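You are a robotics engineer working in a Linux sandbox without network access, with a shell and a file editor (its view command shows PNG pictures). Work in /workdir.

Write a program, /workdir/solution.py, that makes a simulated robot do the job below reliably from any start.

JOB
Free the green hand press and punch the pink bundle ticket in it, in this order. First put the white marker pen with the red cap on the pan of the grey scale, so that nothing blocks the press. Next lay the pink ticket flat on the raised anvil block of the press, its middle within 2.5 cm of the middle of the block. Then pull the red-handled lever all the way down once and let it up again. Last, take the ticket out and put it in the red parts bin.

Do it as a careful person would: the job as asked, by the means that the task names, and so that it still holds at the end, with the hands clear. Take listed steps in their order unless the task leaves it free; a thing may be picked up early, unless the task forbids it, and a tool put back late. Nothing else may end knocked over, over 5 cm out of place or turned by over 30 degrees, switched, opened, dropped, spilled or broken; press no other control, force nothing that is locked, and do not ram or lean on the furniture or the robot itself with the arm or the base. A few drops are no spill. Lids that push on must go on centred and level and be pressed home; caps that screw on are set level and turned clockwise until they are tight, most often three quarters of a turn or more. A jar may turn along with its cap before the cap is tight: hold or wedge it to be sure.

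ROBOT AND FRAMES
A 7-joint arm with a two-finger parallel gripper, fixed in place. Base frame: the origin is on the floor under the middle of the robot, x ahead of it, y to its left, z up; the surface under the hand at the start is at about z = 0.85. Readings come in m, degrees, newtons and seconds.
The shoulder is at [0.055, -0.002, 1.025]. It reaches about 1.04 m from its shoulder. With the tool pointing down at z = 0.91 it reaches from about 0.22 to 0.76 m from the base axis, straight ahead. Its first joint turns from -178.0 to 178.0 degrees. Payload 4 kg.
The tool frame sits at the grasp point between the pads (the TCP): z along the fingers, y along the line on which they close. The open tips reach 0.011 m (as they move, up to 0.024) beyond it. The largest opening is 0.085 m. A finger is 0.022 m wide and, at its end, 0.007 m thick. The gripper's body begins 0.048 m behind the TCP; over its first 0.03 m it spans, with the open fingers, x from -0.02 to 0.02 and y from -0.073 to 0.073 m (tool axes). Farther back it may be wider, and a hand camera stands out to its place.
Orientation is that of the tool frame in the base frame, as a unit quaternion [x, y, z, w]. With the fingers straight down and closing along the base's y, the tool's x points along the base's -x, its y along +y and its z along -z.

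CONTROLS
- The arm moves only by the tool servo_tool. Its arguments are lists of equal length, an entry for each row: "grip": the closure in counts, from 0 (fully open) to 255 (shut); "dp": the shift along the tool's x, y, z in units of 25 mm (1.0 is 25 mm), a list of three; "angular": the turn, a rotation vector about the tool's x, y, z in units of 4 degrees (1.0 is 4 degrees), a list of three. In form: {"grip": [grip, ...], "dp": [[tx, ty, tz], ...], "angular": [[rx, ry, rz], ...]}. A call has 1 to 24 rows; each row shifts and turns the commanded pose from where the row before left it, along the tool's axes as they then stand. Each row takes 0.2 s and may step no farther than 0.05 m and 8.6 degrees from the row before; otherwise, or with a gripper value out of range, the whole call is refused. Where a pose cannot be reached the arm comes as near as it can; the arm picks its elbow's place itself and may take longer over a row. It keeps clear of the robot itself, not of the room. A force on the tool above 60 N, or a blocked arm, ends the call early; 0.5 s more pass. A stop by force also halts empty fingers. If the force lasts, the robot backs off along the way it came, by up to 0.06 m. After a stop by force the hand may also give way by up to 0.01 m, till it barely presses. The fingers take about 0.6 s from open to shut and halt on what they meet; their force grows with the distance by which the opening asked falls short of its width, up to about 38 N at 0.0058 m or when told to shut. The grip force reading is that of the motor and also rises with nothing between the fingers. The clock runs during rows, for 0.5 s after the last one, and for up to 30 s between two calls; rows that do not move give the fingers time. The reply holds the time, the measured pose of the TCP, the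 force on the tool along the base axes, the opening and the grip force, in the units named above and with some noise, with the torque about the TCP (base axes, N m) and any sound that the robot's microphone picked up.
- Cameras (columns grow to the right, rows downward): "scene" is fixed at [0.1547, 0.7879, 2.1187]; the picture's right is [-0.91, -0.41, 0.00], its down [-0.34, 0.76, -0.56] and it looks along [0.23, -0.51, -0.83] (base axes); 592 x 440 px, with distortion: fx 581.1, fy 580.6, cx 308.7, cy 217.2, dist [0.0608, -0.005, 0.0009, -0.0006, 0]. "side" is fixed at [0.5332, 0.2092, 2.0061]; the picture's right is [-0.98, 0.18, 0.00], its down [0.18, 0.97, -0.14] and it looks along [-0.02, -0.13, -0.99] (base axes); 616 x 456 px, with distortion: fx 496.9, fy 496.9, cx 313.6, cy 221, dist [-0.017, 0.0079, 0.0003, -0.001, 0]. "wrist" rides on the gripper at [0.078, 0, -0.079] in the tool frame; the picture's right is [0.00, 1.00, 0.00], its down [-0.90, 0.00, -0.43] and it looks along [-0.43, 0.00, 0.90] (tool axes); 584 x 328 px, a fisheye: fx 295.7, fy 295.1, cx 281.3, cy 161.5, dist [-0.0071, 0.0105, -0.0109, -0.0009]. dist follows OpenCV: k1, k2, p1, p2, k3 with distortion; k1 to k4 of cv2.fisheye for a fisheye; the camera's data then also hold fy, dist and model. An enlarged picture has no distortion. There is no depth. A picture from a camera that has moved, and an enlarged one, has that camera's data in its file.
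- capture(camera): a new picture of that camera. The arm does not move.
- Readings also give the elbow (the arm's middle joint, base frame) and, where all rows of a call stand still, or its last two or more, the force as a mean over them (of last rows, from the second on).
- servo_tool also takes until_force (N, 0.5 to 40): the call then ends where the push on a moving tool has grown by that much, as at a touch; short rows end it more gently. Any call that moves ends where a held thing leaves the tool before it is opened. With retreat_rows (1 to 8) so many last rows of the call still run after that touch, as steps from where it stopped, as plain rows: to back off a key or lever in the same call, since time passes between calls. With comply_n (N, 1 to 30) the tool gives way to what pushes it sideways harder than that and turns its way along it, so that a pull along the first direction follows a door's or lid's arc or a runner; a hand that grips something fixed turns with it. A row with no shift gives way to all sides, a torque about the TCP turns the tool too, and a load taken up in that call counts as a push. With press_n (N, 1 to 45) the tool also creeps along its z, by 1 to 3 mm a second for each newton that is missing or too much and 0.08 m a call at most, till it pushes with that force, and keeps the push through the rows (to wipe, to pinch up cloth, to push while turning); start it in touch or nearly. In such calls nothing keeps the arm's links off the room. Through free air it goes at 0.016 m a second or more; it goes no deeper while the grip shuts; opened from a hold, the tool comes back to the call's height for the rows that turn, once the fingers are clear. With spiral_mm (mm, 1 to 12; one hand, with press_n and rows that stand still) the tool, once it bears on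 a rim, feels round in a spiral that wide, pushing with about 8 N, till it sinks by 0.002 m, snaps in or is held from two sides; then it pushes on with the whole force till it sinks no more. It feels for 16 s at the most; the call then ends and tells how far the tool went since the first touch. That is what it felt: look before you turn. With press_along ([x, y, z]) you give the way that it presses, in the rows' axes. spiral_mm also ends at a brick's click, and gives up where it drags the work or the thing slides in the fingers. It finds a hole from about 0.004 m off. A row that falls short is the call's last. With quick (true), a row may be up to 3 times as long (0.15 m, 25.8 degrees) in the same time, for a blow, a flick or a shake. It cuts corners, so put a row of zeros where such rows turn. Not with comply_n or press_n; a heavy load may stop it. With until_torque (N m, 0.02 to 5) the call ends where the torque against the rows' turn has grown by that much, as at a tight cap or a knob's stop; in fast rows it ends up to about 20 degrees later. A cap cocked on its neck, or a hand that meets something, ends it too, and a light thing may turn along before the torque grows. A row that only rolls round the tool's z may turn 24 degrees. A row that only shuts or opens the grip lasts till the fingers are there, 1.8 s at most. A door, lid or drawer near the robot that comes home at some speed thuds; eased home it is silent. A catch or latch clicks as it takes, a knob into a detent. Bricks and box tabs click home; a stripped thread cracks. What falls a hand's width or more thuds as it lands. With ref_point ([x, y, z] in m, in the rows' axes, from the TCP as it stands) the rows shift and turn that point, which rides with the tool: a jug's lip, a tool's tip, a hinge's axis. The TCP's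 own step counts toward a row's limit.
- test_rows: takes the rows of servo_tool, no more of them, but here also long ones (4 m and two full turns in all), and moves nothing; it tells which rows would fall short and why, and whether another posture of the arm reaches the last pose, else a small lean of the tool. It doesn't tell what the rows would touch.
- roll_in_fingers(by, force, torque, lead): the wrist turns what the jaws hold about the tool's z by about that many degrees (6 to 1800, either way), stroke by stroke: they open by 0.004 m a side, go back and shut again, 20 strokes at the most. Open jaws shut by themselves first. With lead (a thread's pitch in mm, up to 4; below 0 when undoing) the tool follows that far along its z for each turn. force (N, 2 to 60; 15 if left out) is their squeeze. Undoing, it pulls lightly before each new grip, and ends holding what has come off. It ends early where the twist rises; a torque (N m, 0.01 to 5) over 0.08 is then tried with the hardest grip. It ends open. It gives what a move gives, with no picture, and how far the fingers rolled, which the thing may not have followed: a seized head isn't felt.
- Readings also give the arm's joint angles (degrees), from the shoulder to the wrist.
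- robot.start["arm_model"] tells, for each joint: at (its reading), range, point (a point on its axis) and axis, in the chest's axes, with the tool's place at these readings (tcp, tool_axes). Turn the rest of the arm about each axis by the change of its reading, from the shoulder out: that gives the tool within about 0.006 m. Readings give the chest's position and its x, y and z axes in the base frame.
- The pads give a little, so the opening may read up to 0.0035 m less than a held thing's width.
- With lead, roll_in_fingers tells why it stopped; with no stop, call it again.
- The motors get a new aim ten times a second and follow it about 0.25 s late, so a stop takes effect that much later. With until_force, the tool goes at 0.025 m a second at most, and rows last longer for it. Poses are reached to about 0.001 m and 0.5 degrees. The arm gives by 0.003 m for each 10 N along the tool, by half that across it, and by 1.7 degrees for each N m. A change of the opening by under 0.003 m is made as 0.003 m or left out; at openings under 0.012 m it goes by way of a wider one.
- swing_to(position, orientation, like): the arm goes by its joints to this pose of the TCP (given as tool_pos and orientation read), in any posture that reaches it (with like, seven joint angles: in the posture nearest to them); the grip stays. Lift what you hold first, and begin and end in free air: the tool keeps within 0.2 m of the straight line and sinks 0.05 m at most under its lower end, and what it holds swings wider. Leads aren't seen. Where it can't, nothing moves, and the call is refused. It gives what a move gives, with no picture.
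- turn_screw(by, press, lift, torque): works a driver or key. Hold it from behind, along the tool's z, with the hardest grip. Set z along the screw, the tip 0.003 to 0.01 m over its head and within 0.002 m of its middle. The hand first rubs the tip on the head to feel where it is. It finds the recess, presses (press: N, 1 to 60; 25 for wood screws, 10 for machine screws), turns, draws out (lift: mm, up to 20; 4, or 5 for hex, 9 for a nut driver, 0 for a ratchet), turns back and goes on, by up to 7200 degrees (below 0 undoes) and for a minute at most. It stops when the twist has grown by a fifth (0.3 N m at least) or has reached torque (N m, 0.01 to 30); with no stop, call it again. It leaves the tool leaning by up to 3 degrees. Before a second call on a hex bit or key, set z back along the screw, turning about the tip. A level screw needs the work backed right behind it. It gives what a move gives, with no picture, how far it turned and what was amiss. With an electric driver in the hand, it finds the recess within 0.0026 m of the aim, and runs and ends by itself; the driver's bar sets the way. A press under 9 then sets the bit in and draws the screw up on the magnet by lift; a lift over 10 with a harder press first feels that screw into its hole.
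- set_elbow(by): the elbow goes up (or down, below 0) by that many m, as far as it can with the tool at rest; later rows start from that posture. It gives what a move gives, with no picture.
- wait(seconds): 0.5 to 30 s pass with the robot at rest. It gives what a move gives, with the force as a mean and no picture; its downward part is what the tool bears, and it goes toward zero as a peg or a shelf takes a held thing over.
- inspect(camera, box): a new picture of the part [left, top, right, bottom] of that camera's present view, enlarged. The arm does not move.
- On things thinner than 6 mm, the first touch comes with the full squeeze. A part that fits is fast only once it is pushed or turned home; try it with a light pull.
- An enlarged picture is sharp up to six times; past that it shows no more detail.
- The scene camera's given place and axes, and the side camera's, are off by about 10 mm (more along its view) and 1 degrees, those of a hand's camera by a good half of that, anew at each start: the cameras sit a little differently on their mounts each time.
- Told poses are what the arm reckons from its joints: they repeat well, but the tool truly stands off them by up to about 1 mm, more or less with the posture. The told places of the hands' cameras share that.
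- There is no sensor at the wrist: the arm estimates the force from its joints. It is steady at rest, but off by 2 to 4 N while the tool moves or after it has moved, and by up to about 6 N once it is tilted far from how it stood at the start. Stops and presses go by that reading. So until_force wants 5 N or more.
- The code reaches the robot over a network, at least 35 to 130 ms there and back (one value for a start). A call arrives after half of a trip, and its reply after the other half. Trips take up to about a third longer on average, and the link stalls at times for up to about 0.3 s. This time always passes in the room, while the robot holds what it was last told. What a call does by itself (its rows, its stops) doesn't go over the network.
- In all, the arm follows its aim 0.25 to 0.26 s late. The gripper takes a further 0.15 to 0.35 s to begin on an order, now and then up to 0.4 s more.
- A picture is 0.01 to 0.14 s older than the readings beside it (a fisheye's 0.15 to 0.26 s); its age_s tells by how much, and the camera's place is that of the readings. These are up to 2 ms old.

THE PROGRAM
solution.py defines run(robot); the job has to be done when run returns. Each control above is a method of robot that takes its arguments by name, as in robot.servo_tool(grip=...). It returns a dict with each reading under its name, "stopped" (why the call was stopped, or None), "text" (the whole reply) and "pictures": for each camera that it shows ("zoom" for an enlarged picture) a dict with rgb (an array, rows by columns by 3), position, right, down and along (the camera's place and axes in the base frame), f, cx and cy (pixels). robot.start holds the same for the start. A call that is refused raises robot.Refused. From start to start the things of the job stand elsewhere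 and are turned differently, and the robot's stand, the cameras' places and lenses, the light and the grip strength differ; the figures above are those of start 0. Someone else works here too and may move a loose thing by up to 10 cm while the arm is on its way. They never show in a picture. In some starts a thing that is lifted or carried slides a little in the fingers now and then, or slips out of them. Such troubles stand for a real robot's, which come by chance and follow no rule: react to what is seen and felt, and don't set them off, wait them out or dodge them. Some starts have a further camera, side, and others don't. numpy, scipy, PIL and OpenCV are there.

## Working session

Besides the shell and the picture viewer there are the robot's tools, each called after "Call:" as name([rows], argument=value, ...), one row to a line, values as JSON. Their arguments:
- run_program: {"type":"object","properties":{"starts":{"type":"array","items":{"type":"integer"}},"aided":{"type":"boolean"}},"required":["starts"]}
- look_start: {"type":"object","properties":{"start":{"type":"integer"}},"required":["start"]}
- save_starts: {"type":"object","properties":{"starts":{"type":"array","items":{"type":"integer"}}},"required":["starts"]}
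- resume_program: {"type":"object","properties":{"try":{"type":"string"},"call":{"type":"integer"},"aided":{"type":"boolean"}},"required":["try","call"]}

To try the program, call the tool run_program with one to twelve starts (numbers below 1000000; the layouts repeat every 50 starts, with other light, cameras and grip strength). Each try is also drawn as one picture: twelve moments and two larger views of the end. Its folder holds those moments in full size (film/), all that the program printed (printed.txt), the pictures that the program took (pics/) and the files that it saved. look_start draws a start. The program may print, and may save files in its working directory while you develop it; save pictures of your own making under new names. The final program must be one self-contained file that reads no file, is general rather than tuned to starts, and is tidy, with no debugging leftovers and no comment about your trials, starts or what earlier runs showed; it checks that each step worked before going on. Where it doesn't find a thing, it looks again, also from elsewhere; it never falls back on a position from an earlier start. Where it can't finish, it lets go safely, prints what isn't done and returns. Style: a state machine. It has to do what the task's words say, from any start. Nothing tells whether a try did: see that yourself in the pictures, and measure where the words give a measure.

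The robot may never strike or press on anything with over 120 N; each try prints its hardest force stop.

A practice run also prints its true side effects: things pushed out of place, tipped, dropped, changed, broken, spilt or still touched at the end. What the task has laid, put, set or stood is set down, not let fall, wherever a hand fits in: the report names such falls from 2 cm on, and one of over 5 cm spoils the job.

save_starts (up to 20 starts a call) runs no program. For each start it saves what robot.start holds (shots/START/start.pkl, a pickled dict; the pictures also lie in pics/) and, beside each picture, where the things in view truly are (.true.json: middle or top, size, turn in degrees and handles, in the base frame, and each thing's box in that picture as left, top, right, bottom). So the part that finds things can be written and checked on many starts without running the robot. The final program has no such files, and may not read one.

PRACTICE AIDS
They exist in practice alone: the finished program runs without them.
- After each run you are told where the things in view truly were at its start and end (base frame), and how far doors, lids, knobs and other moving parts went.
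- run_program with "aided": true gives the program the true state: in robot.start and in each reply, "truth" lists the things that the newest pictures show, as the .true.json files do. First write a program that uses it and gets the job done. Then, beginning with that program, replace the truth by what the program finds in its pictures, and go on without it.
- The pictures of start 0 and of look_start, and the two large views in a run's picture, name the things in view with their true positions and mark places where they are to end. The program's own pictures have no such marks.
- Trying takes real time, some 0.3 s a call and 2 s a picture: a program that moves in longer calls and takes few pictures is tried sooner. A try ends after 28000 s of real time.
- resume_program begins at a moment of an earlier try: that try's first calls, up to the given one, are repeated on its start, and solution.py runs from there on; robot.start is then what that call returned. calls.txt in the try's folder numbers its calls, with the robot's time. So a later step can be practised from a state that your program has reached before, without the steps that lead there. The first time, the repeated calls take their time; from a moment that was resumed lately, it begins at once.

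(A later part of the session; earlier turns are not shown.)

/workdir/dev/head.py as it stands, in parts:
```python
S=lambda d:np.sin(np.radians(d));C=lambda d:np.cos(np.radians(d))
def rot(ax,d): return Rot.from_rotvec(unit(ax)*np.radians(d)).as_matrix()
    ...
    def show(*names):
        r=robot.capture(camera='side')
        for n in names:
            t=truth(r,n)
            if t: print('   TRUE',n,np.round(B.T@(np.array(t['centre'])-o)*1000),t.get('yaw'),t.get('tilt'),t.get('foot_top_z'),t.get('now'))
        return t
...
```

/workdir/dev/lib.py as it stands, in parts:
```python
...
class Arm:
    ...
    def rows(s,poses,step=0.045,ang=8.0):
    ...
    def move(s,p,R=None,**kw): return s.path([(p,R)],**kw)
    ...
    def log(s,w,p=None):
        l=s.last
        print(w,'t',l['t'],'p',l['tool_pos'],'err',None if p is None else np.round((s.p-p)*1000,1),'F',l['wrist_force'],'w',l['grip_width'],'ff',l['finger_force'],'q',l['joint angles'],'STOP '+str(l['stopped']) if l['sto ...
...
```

View /workdir/dev/m1.png

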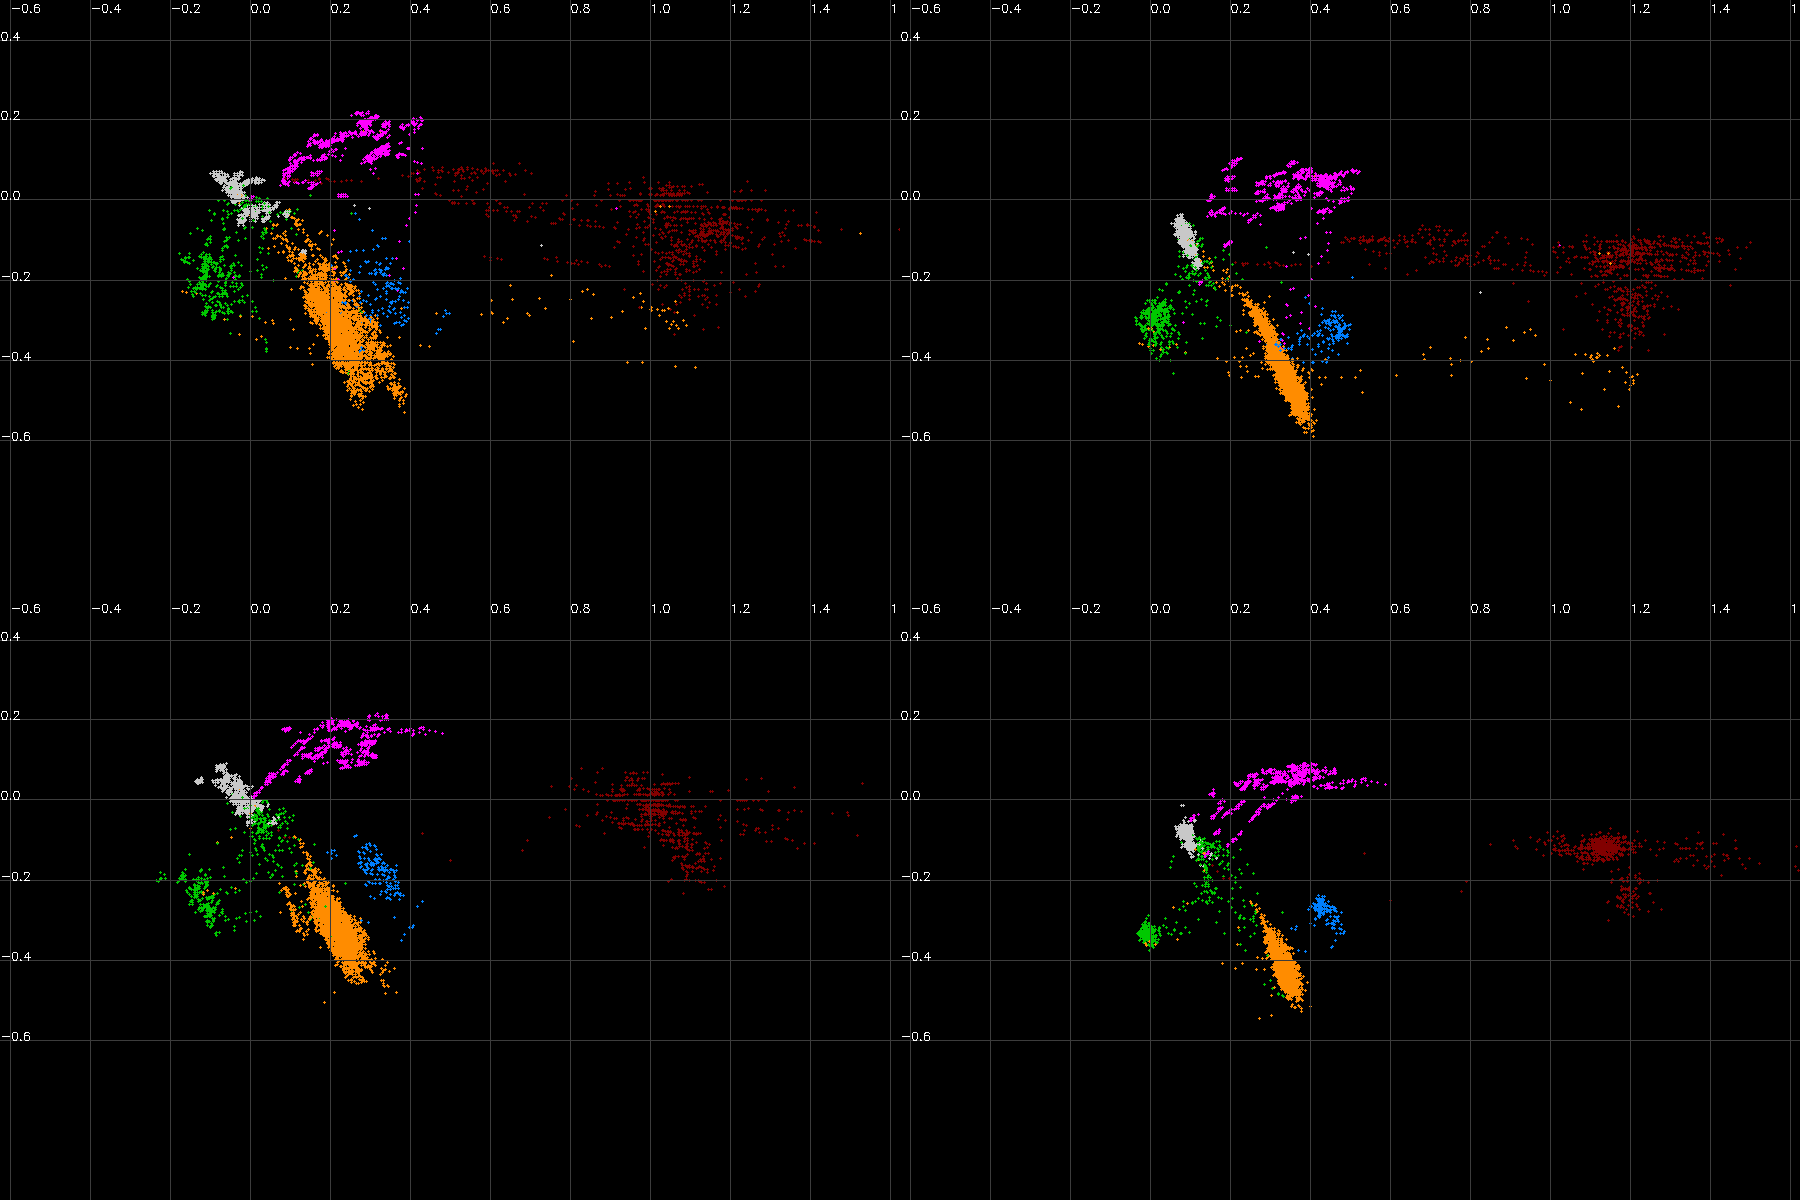

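```bash
cd /workdir; cat > dev/e6.py <<'E'
    a.grip=150
    def drag(d,turn,n,pre,step,grip=150,tilt=0):
        t=show('bundle ticket'); tk=B.T@(np.array(t['centre'])-o); tk[2]=0
        Q=rot([0,0,1],(t['yaw']-90+90)%180-90); Rd=Q@F([S(tilt),0,-C(tilt)],[-1,0,0]); off=-0.023*Rd[:,2]+Q@[-0.011*C(tilt)*(tilt>0)*-1,0,0.011*S(tilt)]
        a.move(W(*(tk+off+[0,0,0.04])),Rd,grip=grip)
        a.move(W(*(tk+off+[0,0,0.008])),Rd)
        a.move(W(*(tk+off+[0,0,-0.01])),Rd,step=0.003,until_force=5); p0=a.p
        Q2=rot([0,0,1],turn); c=W(*tk)
        dp,an=a.rows([(c+np.array([*d,0])+Q2@(p0-c),Q2@Rd)],step=step,ang=4)
        z=[[0,0,0]]*pre
        a.last=robot.servo_tool(grip=[a.grip]*(len(dp)+pre),dp=z+dp,angular=z+an,press_n=n,press_along=(Rd.T@[0,0,-1]).tolist()); a.log('drag')
        moved=a.p-p0
        a.move(a.p+[0,0,0.03]); t2=show('bundle ticket')
        print('RESULT',d,turn,'n',n,'pre',pre,'step',step,'grip',grip,'tilt',tilt,'hand',np.round(moved*1000),'ticket',np.round((np.array(t2['centre'])-t['centre'])*1000),t2['yaw']-t['yaw'])
    drag([0,-0.06],0,8,3,0.01)
    drag([0,0.06],0,8,0,0.01)
    drag([-0.06,0],0,8,3,0.01)
    drag([0.06,0],0,5,3,0.01)
    drag([0,-0.06],0,12,3,0.02)
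    drag([0,0.0],45,8,3,0.01,grip=60)
    drag([-0.03,0.03],-45,8,3,0.01,grip=130)
    drag([0.03,0.03],0,8,3,0.01,grip=130,tilt=25)
    drag([-0.03,0.0],15,8,3,0.01,grip=130,tilt=25)
E
cat dev/lib.py dev/cam.py dev/kin.py dev/head.py dev/e6.py > solution.py
```

```text
(no output)
```

Call:
resume_program(try="runs/004_start0", call=33, aided=true)

```text
start 0: the program ran to its end; ended at 98 s after 65 calls; force stops 0; side effects: none; picture: runs/008_start0/film.png
truly, at the start (base frame, m): marker pen middle [0.573, 0.329, 0.907], turned 1.0 degrees; bench scale pan top [0.444, -0.03, 0.868], turned -90.0 degrees; bundle ticket middle [0.318, 0.396, 0.851], turned 90.0 degrees; snap press anvil top [0.591, 0.33, 0.89], turned -90.0 degrees; snap press lever middle [0.582, 0.33, 1.046], turned to -55.0 degrees (shut -55.0, open 0.0); packed bin middle [0.663, -0.08, 0.912], turned 90.0 degrees; bench scale tare button middle [0.34, -0.085, 0.869], slid to -0.0 (shut 0.0, open 0.002); bench scale middle [0.426, -0.03, 0.859], turned -90.0 degrees; leather tab middle [0.426, 0.17, 0.852], turned -90.0 degrees; zero key middle [0.612, 0.106, 0.897], slid to -0.0 (shut 0.0, open 0.005); poly bag middle [0.399, -0.29, 0.85], its own corners [[0.326, -0.24, 0.85], [0.326, -0.34, 0.851], [0.466, -0.34, 0.85], [0.466, -0.24, 0.85]], 100% lying open; count key middle [0.612, 0.149, 0.897], slid to -0.0 (shut 0.0, open 0.005); tally counter middle [0.606, 0.13, 0.871], turned -90.0 degrees; sealer arm middle [0.606, -0.336, 0.985], turned to -16.0 degrees (shut -16.0, open 0.0)
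truly, at the end (base frame, m): marker pen middle [0.444, -0.031, 0.877], turned 0.0 degrees; bench scale pan top [0.444, -0.03, 0.868], turned -90.0 degrees; bundle ticket middle [0.382, 0.378, 0.851], turned 85.0 degrees; snap press anvil top [0.591, 0.33, 0.89], turned -90.0 degrees; snap press lever middle [0.582, 0.33, 1.046], turned to -55.0 degrees (shut -55.0, open 0.0); packed bin middle [0.663, -0.08, 0.912], turned 90.0 degrees; leather tab middle [0.426, 0.17, 0.852], turned -90.0 degrees; count key middle [0.612, 0.149, 0.897], slid to -0.0 (shut 0.0, open 0.005); tally counter middle [0.606, 0.13, 0.871], turned -90.0 degrees; zero key middle [0.612, 0.106, 0.897], slid to -0.0 (shut 0.0, open 0.005); bench scale middle [0.426, -0.03, 0.859], turned -90.0 degrees; second left drawer unit drawer middle [0.513, 0.099, 0.585], slid to 0.0 (shut 0.0, open 0.475)
truly, parts that move: snap press lever turns from -55 (shut) to 0 (open) degrees: -55 at the start, -55 to -55 on the way, -55 at the end; bench scale tare button slides from 0 (shut) to 2 (open) mm: -0 at the start, -0 to -0 on the way, -0 at the end; zero key slides from 0 (shut) to 5 (open) mm: -0 at the start, -0 to -0 on the way, -0 at the end; count key slides from 0 (shut) to 5 (open) mm: -0 at the start, -0 to -0 on the way, -0 at the end; sealer arm turns from -16 (shut) to 0 (open) degrees: -16 at the start, -16 to -16 on the way, -16 at the end; second left drawer unit drawer slides from 0 (shut) to 475 (open) mm: 0 at the start, 0 to 0 on the way, 0 at the end
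3573, 0.9005] err [-1.9  0.3 -3.7] F [0.5, -0.3, -1.4] w 0.0414 ff 0.0 q [24.6, 36.6, -38.7, 92.4, 25.8, 59.9, 68.6]  
   TRUE bundle ticket [-211.   22.    1.] 75.0 0 [0.85, 0.852] None
RESULT [-0.03, 0.03] -45 n 8 pre 3 step 0.01 grip 130 tilt 0 hand [-28.  30.  -0.] ticket [-25.  25.   0.] -19.0
   TRUE bundle ticket [-211.   22.    1.] 75.0 0 [0.85, 0.852] None
move t 85.9 p [0.3813, 0.3518, 0.9155] err [ 1.1 -0.1  0. ] F [0.8, 0.8, -0.1] w 0.0414 ff 0.0 q [40.6, 31.5, -33.0, 102.1, 50.1, 59.7, 65.7]  
move t 86.7 p [0.3798, 0.3513, 0.8826] err [-0.4 -0.6 -0.9] F [-0.4, 0.1, 1.7] w 0.0414 ff 0.0 q [42.2, 34.4, -31.1, 104.5, 53.5, 56.2, 60.9]  
move t 88.3 p [0.3795, 0.3525, 0.877] err [-0.7  0.6 11.5] F [1.6, -0.2, 2.2] w 0.0414 ff 0.2 q [42.5, 35.0, -30.8, 104.8, 54.0, 55.6, 60.2] STOP stopped in row 5: the force on the tool changed by as much as was asked; the commanded pose now lies on the row's line, as far along as the tool got 
drag t 90.5 p [0.4087, 0.382, 0.8766] err None F [-3.5, -1.5, 6.6] w 0.0422 ff 1.7 q [42.1, 38.9, -30.6, 97.1, 53.7, 57.8, 65.2]  
move t 91.3 p [0.4093, 0.3828, 0.9034] err [ 0.6  0.8 -3.2] F [-1.0, -0.1, -0.9] w 0.0414 ff 0.0 q [41.1, 36.6, -32.0, 95.3, 51.2, 60.5, 68.4]  
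   TRUE bundle ticket [-184.   47.    1.] 74.0 0 [0.85, 0.852] None
RESULT [0.03, 0.03] 0 n 8 pre 3 step 0.01 grip 130 tilt 25 hand [29. 30. -0.] ticket [27. 25.  0.] -1.0
   TRUE bundle ticket [-184.   47.    1.] 74.0 0 [0.85, 0.852] None
move t 92.4 p [0.4074, 0.3766, 0.9151] err [ 0.2 -0.3 -0.4] F [0.2, 0.2, -1.2] w 0.0414 ff 0.0 q [41.0, 35.4, -32.1, 94.9, 49.9, 62.3, 68.6]  
move t 93.3 p [0.4074, 0.377, 0.8832] err [ 0.2  0.1 -0.3] F [0.7, 0.5, 0.8] w 0.0414 ff 0.1 q [42.4, 38.0, -30.3, 97.2, 53.0, 58.8, 64.3]  
move t 94.8 p [0.4075, 0.377, 0.8771] err [ 0.3  0.1 11.6] F [-0.5, -0.4, 2.5] w 0.0414 ff 0.2 q [42.6, 38.5, -29.9, 97.5, 53.5, 58.1, 63.7] STOP stopped in row 4: the force on the tool changed by as much as was asked; the commanded pose now lies on the row's line, as far along as the tool got 
drag t 96.8 p [0.3792, 0.3773, 0.8768] err None F [5.3, 0.2, 6.8] w 0.0422 ff 0.9 q [41.3, 34.7, -32.8, 106.6, 59.0, 50.5, 68.9]  
move t 97.6 p [0.378, 0.377, 0.9032] err [-1.2 -0.3 -3.6] F [1.6, -0.3, 0.0] w 0.0414 ff 0.1 q [39.6, 32.3, -35.0, 104.6, 54.9, 53.5, 73.8]  
   TRUE bundle ticket [-209.   48.    1.] 85.0 0 [0.85, 0.852] None
RESULT [-0.03, 0.0] 15 n 8 pre 3 step 0.01 grip 130 tilt 25 hand [-28.   0.  -0.] ticket [-25.   1.   0.] 11.0
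```

```bash
cd /workdir; grep -E "RESULT|^drag" runs/008_start0/printed.txt | cut -c1-170
```

```text
drag t 39.7 p [0.4126, 0.3144, 0.875] err None F [1.0, 4.0, 8.0] w 0.0361 ff 1.9 q [11.0, 42.8, -50.7, 95.3, 37.4, 59.7, 107.5]  
RESULT [0, -0.06] 0 n 8 pre 3 step 0.01 grip 150 tilt 0 hand [  1. -57.  -0.] ticket [  0. -48.   0.] 0.0
drag t 45.6 p [0.412, 0.3821, 0.875] err None F [-0.3, -4.1, 7.2] w 0.0357 ff 1.5 q [21.0, 47.4, -48.4, 84.4, 37.4, 65.2, 104.9]  
RESULT [0, 0.06] 0 n 8 pre 0 step 0.01 grip 150 tilt 0 hand [-0. 59. -0.] ticket [ 1. 44.  0.] 0.0
drag t 52.0 p [0.3556, 0.3674, 0.8749] err None F [6.0, -1.4, 7.2] w 0.0353 ff 0.7 q [21.6, 42.2, -49.2, 95.1, 36.5, 59.7, 98.4]  
RESULT [-0.06, 0] 0 n 8 pre 3 step 0.01 grip 150 tilt 0 hand [-58.   0.  -0.] ticket [-57.   1.   0.] 1.0
drag t 58.5 p [0.4161, 0.3682, 0.875] err None F [-2.4, -1.6, 5.9] w 0.0353 ff 0.0 q [19.1, 46.6, -48.5, 86.1, 37.2, 64.3, 107.1]  
RESULT [0.06, 0] 0 n 5 pre 3 step 0.01 grip 150 tilt 0 hand [60.  0. -0.] ticket [48.  1.  0.] 0.0
drag t 64.9 p [0.4045, 0.3134, 0.8745] err None F [1.0, 4.7, 11.5] w 0.0357 ff 2.2 q [10.9, 41.6, -50.2, 97.2, 36.4, 57.6, 108.2]  
RESULT [0, -0.06] 0 n 12 pre 3 step 0.02 grip 150 tilt 0 hand [  1. -56.  -1.] ticket [  0. -43.   0.] 0.0
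drag t 74.4 p [0.4044, 0.3285, 0.8715] err None F [0.2, -1.3, 11.2] w 0.0562 ff 2.7 q [9.6, 48.0, -59.6, 94.3, 45.2, 64.6, 145.3]  
RESULT [0, 0.0] 45 n 8 pre 3 step 0.01 grip 60 tilt 0 hand [-1.  3.  2.] ticket [1. 1. 0.] 2.0
drag t 83.2 p [0.3767, 0.357, 0.8742] err None F [3.1, -2.5, 7.5] w 0.0422 ff 0.8 q [25.4, 38.8, -37.3, 94.1, 27.7, 56.4, 67.4]  
RESULT [-0.03, 0.03] -45 n 8 pre 3 step 0.01 grip 130 tilt 0 hand [-28.  30.  -0.] ticket [-25.  25.   0.] -19.0
drag t 90.5 p [0.4087, 0.382, 0.8766] err None F [-3.5, -1.5, 6.6] w 0.0422 ff 1.7 q [42.1, 38.9, -30.6, 97.1, 53.7, 57.8, 65.2]  
RESULT [0.03, 0.03] 0 n 8 pre 3 step 0.01 grip 130 tilt 25 hand [29. 30. -0.] ticket [27. 25.  0.] -1.0
drag t 96.8 p [0.3792, 0.3773, 0.8768] err None F [5.3, 0.2, 6.8] w 0.0422 ff 0.9 q [41.3, 34.7, -32.8, 106.6, 59.0, 50.5, 68.9]  
RESULT [-0.03, 0.0] 15 n 8 pre 3 step 0.01 grip 130 tilt 25 hand [-28.   0.  -0.] ticket [-25.   1.   0.] 11.0
```

```bash
cd /workdir; ls; ls dev runs; cat dev/lib.py dev/cam.py dev/kin.py dev/head.py
```

```text
dev
pics
runs
shots
solution.py
start0
dev:
cam.py
e1.py
e2.py
e3.py
e4.py
e5.py
e6.py
grid.py
head.py
kin.py
lib.py
m1.png
m2.png
mont.py
t1.py
t2.py
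t3.py
t4.py
t5.py
t6.py
t7.py
tab.py

runs:
003_start0
004_start0
005_start0
006_start0
007_start0
008_start0
import numpy as np, cv2, pickle, time
from scipy.spatial.transform import Rotation as Rot
def unit(v):
    v=np.asarray(v,float); return v/np.linalg.norm(v)
class Arm:
    def __init__(s,robot):
        s.r=robot; s.last=robot.start; s.grip=0; s.n=0
    @property
    def p(s): return np.array(s.last['tool_pos'],float)
    @property
    def R(s): return Rot.from_quat(s.last['orientation']).as_matrix()
    def rows(s,poses,step=0.045,ang=8.0):
        p,R=s.p,s.R; dp=[];an=[]
        for p1,R1 in poses:
            p1=np.asarray(p1,float); R1=R if R1 is None else R1
            rv=Rot.from_matrix(R.T@R1).as_rotvec()
            n=max(1,int(np.ceil(max(np.linalg.norm(p1-p)/step,np.degrees(np.linalg.norm(rv))/ang))))
            d=(p1-p)/n
            for i in range(n):
                dp.append((R.T@d/0.025).tolist()); an.append((np.degrees(rv)/n/4).tolist())
                R=R@Rot.from_rotvec(rv/n).as_matrix()
            p=p1
        return dp,an
    def path(s,poses,step=0.045,ang=8.0,grip=None,**kw):
        if grip is not None: s.grip=grip
        dp,an=s.rows(poses,step,ang)
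        for i in range(0,len(dp),24):
            s.last=s.r.servo_tool(grip=[s.grip]*len(dp[i:i+24]),dp=dp[i:i+24],angular=an[i:i+24],**kw)
            if s.last['stopped']: break
        s.log('move',poses[-1][0]); return s.last
    def move(s,p,R=None,**kw): return s.path([(p,R)],**kw)
    def setgrip(s,g,n=1):
        s.grip=g; s.last=s.r.servo_tool(grip=[g]*n,dp=[[0,0,0]]*n,angular=[[0,0,0]]*n); s.log('grip'); return s.last
    def swing(s,p,R,like=None):
        kw={} if like is None else {'like':list(map(float,like))}
        s.last=s.r.swing_to(position=list(map(float,p)),orientation=Rot.from_matrix(R).as_quat().tolist(),**kw); s.log('swing',p); return s.last
    def log(s,w,p=None):
        l=s.last
        print(w,'t',l['t'],'p',l['tool_pos'],'err',None if p is None else np.round((s.p-p)*1000,1),'F',l['wrist_force'],'w',l['grip_width'],'ff',l['finger_force'],'q',l['joint angles'],'STOP '+str(l['stopped']) if l['stopped'] else '', [k for k in l['text'].split('\n') if 'sound' in k.lower() or 'heard' in k.lower()] or '')
def frame(z,x):
    z=unit(z); x=np.asarray(x,float); x=unit(x-z*(x@z)); return np.column_stack([x,np.cross(z,x),z])
def truth(rep,name):
    t=rep.get('truth')
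    t=t['things'] if isinstance(t,dict) else t
    for k in t or []:
        if k['name']==name: return k
import numpy as np, cv2, json
class Cam:
    def __init__(s,d):
        s.c=np.array(d['position'],float); R=np.array([d['right'],d['down'],d['along']],float)
        u,_,v=np.linalg.svd(R); s.R=u@v
        s.K=np.array([[d['f'],0,d['cx']],[0,d.get('fy',d['f']),d['cy']],[0,0,1.]])
        s.dist=np.array(d.get('dist',[0]*5),float); s.fish=d.get('model')=='fisheye'; s.rgb=d.get('rgb')
    def proj(s,P):
        P=np.asarray(P,float); q=(P-s.c)@s.R.T; x,y,z=q[...,0],q[...,1],q[...,2]
        if s.fish:
            r=np.hypot(x,y)+1e-12; t=np.arctan2(r,z); k=s.dist
            d=t*(1+k[0]*t**2+k[1]*t**4+k[2]*t**6+k[3]*t**8); a,b=x/r*d,y/r*d
        else:
            a,b=x/z,y/z; r2=a*a+b*b; k=s.dist; g=1+k[0]*r2+k[1]*r2**2+k[4]*r2**3
            a,b=a*g+2*k[2]*a*b+k[3]*(r2+2*a*a), b*g+k[2]*(r2+2*b*b)+2*k[3]*a*b
        return np.stack([a*s.K[0,0]+s.K[0,2],b*s.K[1,1]+s.K[1,2]],-1)
    def ray(s,uv):
        uv=np.asarray(uv,float); sh=uv.shape[:-1]; p=uv.reshape(-1,1,2)
        n=(cv2.fisheye.undistortPoints(p,s.K,s.dist) if s.fish else cv2.undistortPoints(p,s.K,s.dist)).reshape(-1,2)
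        d=np.c_[n,np.ones(len(n))]@s.R; d/=np.linalg.norm(d,axis=1,keepdims=True); return d.reshape(sh+(3,))
    def onz(s,uv,z):
        d=s.ray(uv); return s.c+d*((z-s.c[2])/d[...,2:3])
def load(path):
    d=json.load(open(path[:-4]+'.json')); d['rgb']=cv2.imread(path)[:,:,::-1].copy(); return Cam(d)
def ortho(cam,x0,x1,y0,y1,z,res):
    X,Y=np.meshgrid(np.arange(x0,x1,res),np.arange(y1,y0,-res)); uv=cam.proj(np.stack([X,Y,X*0+z],-1)).astype(np.float32)
    return cv2.remap(cam.rgb,uv[...,0],uv[...,1],cv2.INTER_LINEAR)
import numpy as np
from scipy.spatial.transform import Rotation as Rot
from scipy.optimize import least_squares
def rotm(a,t):
    K=np.array([[0,-a[2],a[1]],[a[2],0,-a[0]],[-a[1],a[0],0]]); return np.eye(3)+np.sin(t)*K+(1-np.cos(t))*K@K
class Kin:
    def __init__(s,start):
        m=start['arm_model']; c=np.array(start['chest position']); A=np.array(start['chest axes']).T
        s.at=np.array(m['at']); s.rng=np.array(m['range']); s.pt=np.array(m['point'])@A.T+c
        s.ax=np.array(m['axis'])@A.T; s.ax/=np.linalg.norm(s.ax,axis=1,keepdims=True)
        s.tcp=A@np.array(m['tcp'])+c; s.R0=Rot.from_matrix(A@np.array(m['tool_axes']).T).as_matrix()
    def fk(s,q):
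        R=np.eye(3); t=np.zeros(3); pts=[];axs=[]
        for i in range(7):
            pts.append(R@s.pt[i]+t); axs.append(R@s.ax[i])
            Q=rotm(s.ax[i],np.radians(q[i]-s.at[i])); t=R@(s.pt[i]-Q@s.pt[i])+t; R=R@Q
        return R@s.tcp+t,R@s.R0,np.array(pts),np.array(axs)
    def ik(s,p,R,q0,pref=None,it=60):
        q=np.array(q0,float); mid=s.rng.mean(1); half=(s.rng[:,1]-s.rng[:,0])/2
        for k in range(it):
            tp,tR,pts,axs=s.fk(q)
            e=np.r_[p-tp,0.3*Rot.from_matrix(R@tR.T).as_rotvec()]
            J=np.vstack([np.cross(axs,tp-pts).T,0.3*axs.T])
            Ji=J.T@np.linalg.inv(J@J.T+1e-4*np.eye(6)); dq=Ji@e
            if k<it-10:
                g=-((q-mid)/half)**5*0.3
                if pref is not None: g=g+np.radians(pref-q)*0.1*np.array([0,0,1,0,0,0,0])
                dq+=(np.eye(7)-Ji@J)@g
            dq*=min(1,0.3/np.abs(dq).max()); q=np.clip(q+np.degrees(dq),s.rng[:,0],s.rng[:,1])
        return q,np.linalg.norm(e)
S=lambda d:np.sin(np.radians(d));C=lambda d:np.cos(np.radians(d))
def rot(ax,d): return Rot.from_rotvec(unit(ax)*np.radians(d)).as_matrix()
def run(robot):
    a=Arm(robot); st0=pickle.load(open('/workdir/shots/0/start.pkl','rb')) if 'arm_model' not in robot.start else robot.start
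    k=Kin(st0)
    o=np.array([0.591,0.33,0.85]); B=np.eye(3)
    W=lambda *p:o+B@np.array(p); F=lambda z,x:B@frame(z,x)
    cams={c:robot.capture(camera=c)['pictures'][c] for c in ['scene','side']}
    def show(*names):
        r=robot.capture(camera='side')
        for n in names:
            t=truth(r,n)
            if t: print('   TRUE',n,np.round(B.T@(np.array(t['centre'])-o)*1000),t.get('yaw'),t.get('tilt'),t.get('foot_top_z'),t.get('now'))
        return t
    def zoom(p,half=60,cs=('scene',)):
        for c in cs:
            uv=Cam(cams[c]).proj(p); h,w=cams[c]['rgb'].shape[:2]
            x=int(np.clip(uv[0],half,w-half)); y=int(np.clip(uv[1],half,h-half))
            robot.inspect(camera=c,box=[x-half,y-half,x+half,y+half])
    def swing(p,R,seed=None):
        az=np.degrees(np.arctan2(p[1],p[0])); q,e=k.ik(p,R,seed or [az,20,0,100,0,60,90],pref=np.zeros(7)); print('ik',np.round(q),e); a.swing(p,R,q)
```

```bash
cd /workdir; cat dev/t6.py; cat dev/t3.py; cat dev/tab.py; cat dev/grid.py; cat dev/e6.py
```

```text
import sys; sys.path.insert(0,'dev')
from cam import *; from lib import frame
S=lambda d:np.sin(np.radians(d));C=lambda d:np.cos(np.radians(d))
def hand(w):
    a=np.radians(46*(1-w/0.085)); ky,kz=0.0306+0.0315*np.cos(a)+0.0038*np.sin(a),0.0549+0.0315*np.sin(a)-0.0038*np.cos(a)-0.1385
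    tip=0.011+0.013*np.sqrt(1-(w/0.085)**2); h=w/2
    s=[]
    for sg in (-1,1):
        for x in (-0.007,0.007):
            s+=[(x,sg*(h+0.004),tip-0.004,0.004),(x,sg*(h+0.005),tip-0.02,0.005)]
        s+=[(0,sg*(h+0.016),tip-0.046,0.018),(0,sg*(ky-0.009),kz,0.018),(0,sg*(h+0.016+ky-0.009)/2,(tip-0.046+kz)/2,0.017)]
    s+=[(0,0,-0.085,0.04),(0,0,-0.125,0.04),(0,0,-0.17,0.045),(0,0,-0.22,0.046),(0,0,-0.27,0.05),(0,0,-0.31,0.06),
        (0.084,0,-0.091,0.022),(0.06,0,-0.115,0.012),(0.066,-0.025,-0.158,0.024),(0.066,0.025,-0.158,0.024),(-0.052,0,-0.125,0.03)]
    return np.array(s)
if __name__=='__main__':
  R=frame([C(15),0,-S(15)],[0,-1,0]); p=np.array([0.3831,0.4673,0.8709]); ims=[]
  tk=np.array([0.421,0.417,0.852])+np.array([[.038,.0635,0],[-.038,.0635,0],[-.038,-.0635,0],[.038,-.0635,0]])
  for f,ref in (('058',(828-616,735-456)),('059',(1439-1232,738-456))):
    c=load(f'runs/005_start0/pics/{f}_zoom.png'); im=cv2.resize(c.rgb[:,:,::-1],None,fx=1.5,fy=1.5); off=np.array(ref)-c.proj(tk[0])
    for s in hand(0.055):
        P=p+R@s[:3]; uv=(c.proj(P)+off)*1.5; r=s[3]*c.K[0,0]/((P-c.c)@c.R[2])*1.5; cv2.circle(im,tuple(uv.astype(int)),int(r),(0,255,255),1)
    ims.append(im[:660])
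  cv2.imwrite('dev/m1.png',np.hstack(ims))
import sys,pickle,json; sys.path.insert(0,'dev')
from kin import *; from lib import frame
np.set_printoptions(precision=0,suppress=True,linewidth=200)
def bench(s):
    th={t['name']:t for c in ['scene','side'] for t in json.load(open(f'shots/{s}/pics/000_{c}.true.json'))['things']}
    a=th['snap press anvil']; return np.r_[a['top'][:2],0.85],Rot.from_euler('z',a['yaw']+90,degrees=True).as_matrix(),th
S=lambda d:np.sin(np.radians(d));C=lambda d:np.cos(np.radians(d))
if __name__=='__main__':
  for s in [0,5,19,7,16,27]:
    st=pickle.load(open(f'shots/{s}/start.pkl','rb')); k=Kin(st); o,B,th=bench(s)
    print('start',s,np.array(st['joint angles']))
    P={'pen':([-0.06,0,0.08],[S(22),0,-C(22)],[-1,0,0]),'scale':([-0.19,-0.36,0.04],[S(30),0,-C(30)],[-1,0,0]),'slide':([-0.3,0,0.02],[0,0,-1],[-1,0,0])}
    for sg in [1,-1]:
        P[f'edge{sg}']=([-0.40,-0.04,0.0],[1,0,0],[0,sg,0]);P[f'anvil{sg}']=([-0.066,-0.06,0.06],[C(12),0,-S(12)],[0,sg,0])
        P[f'lev0{sg}']=([-0.055,0,0.32],[S(22),0,-C(22)],[0,sg,0]);P[f'lev1{sg}']=([-0.21,0,0.13],[C(12),0,-S(12)],[0,sg,0])
    for n,(p,z,x) in P.items():
        p=o+B@p; R=B@frame(z,x); az=np.degrees(np.arctan2(p[1],p[0]))
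        q,e=k.ik(p,R,[az,20,0,100,0,60,90],pref=np.zeros(7)); print('  ',n,q,'%.4f'%e,np.round(k.fk(q)[2][3]*100))
import json,pickle,numpy as np
for s in range(40):
    th={}
    for c in ['scene','wrist','side']:
        for t in json.load(open(f'shots/{s}/pics/000_{c}.true.json'))['things']: th[t['name']]=t
    d=pickle.load(open(f'shots/{s}/start.pkl','rb'))
    g=lambda n,k: th.get(n,{}).get(k)
    print(s,'tool',d['tool_pos'],'pen',g('marker pen','centre'),g('marker pen','yaw'),g('marker pen','tilt'),'tk',g('bundle ticket','centre'),g('bundle ticket','yaw'),'anv',g('snap press anvil','top'),g('snap press anvil','yaw'),'ax',g('snap press lever','axis')[:2],'pan',g('bench scale pan','top')[:2],g('bench scale pan','yaw'),'bin',g('packed bin','centre')[:2],g('packed bin','yaw'))
import sys,cv2,numpy as np
out=sys.argv[1]; n=int(sys.argv[2]); sc=float(sys.argv[3])
ims=[]
for f in sys.argv[4:]:
    im=cv2.imread(f)
    if sc!=1: im=cv2.resize(im,None,fx=sc,fy=sc,interpolation=cv2.INTER_CUBIC if sc>1 else cv2.INTER_AREA)
    cv2.putText(im,'/'.join(f.split('/')[-3:]).replace('/pics',''),(3,14),0,0.45,(0,255,255),1); ims.append(im)
H=max(i.shape[0] for i in ims);W=max(i.shape[1] for i in ims)
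o=np.zeros((H*((len(ims)+n-1)//n),W*n,3),np.uint8)
for k,i in enumerate(ims): o[k//n*H:k//n*H+i.shape[0],k%n*W:k%n*W+i.shape[1]]=i
cv2.imwrite(out,o)
    a.grip=150
    def drag(d,turn,n,pre,step,grip=150,tilt=0):
        t=show('bundle ticket'); tk=B.T@(np.array(t['centre'])-o); tk[2]=0
        Q=rot([0,0,1],(t['yaw']-90+90)%180-90); Rd=Q@F([S(tilt),0,-C(tilt)],[-1,0,0]); off=-0.023*Rd[:,2]+Q@[-0.011*C(tilt)*(tilt>0)*-1,0,0.011*S(tilt)]
        a.move(W(*(tk+off+[0,0,0.04])),Rd,grip=grip)
        a.move(W(*(tk+off+[0,0,0.008])),Rd)
        a.move(W(*(tk+off+[0,0,-0.01])),Rd,step=0.003,until_force=5); p0=a.p
        Q2=rot([0,0,1],turn); c=W(*tk)
        dp,an=a.rows([(c+np.array([*d,0])+Q2@(p0-c),Q2@Rd)],step=step,ang=4)
        z=[[0,0,0]]*pre
        a.last=robot.servo_tool(grip=[a.grip]*(len(dp)+pre),dp=z+dp,angular=z+an,press_n=n,press_along=(Rd.T@[0,0,-1]).tolist()); a.log('drag')
        moved=a.p-p0
        a.move(a.p+[0,0,0.03]); t2=show('bundle ticket')
        print('RESULT',d,turn,'n',n,'pre',pre,'step',step,'grip',grip,'tilt',tilt,'hand',np.round(moved*1000),'ticket',np.round((np.array(t2['centre'])-t['centre'])*1000),t2['yaw']-t['yaw'])
    drag([0,-0.06],0,8,3,0.01)
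    drag([0,0.06],0,8,0,0.01)
    drag([-0.06,0],0,8,3,0.01)
    drag([0.06,0],0,5,3,0.01)
    drag([0,-0.06],0,12,3,0.02)
    drag([0,0.0],45,8,3,0.01,grip=60)
    drag([-0.03,0.03],-45,8,3,0.01,grip=130)
    drag([0.03,0.03],0,8,3,0.01,grip=130,tilt=25)
    drag([-0.03,0.0],15,8,3,0.01,grip=130,tilt=25)
```

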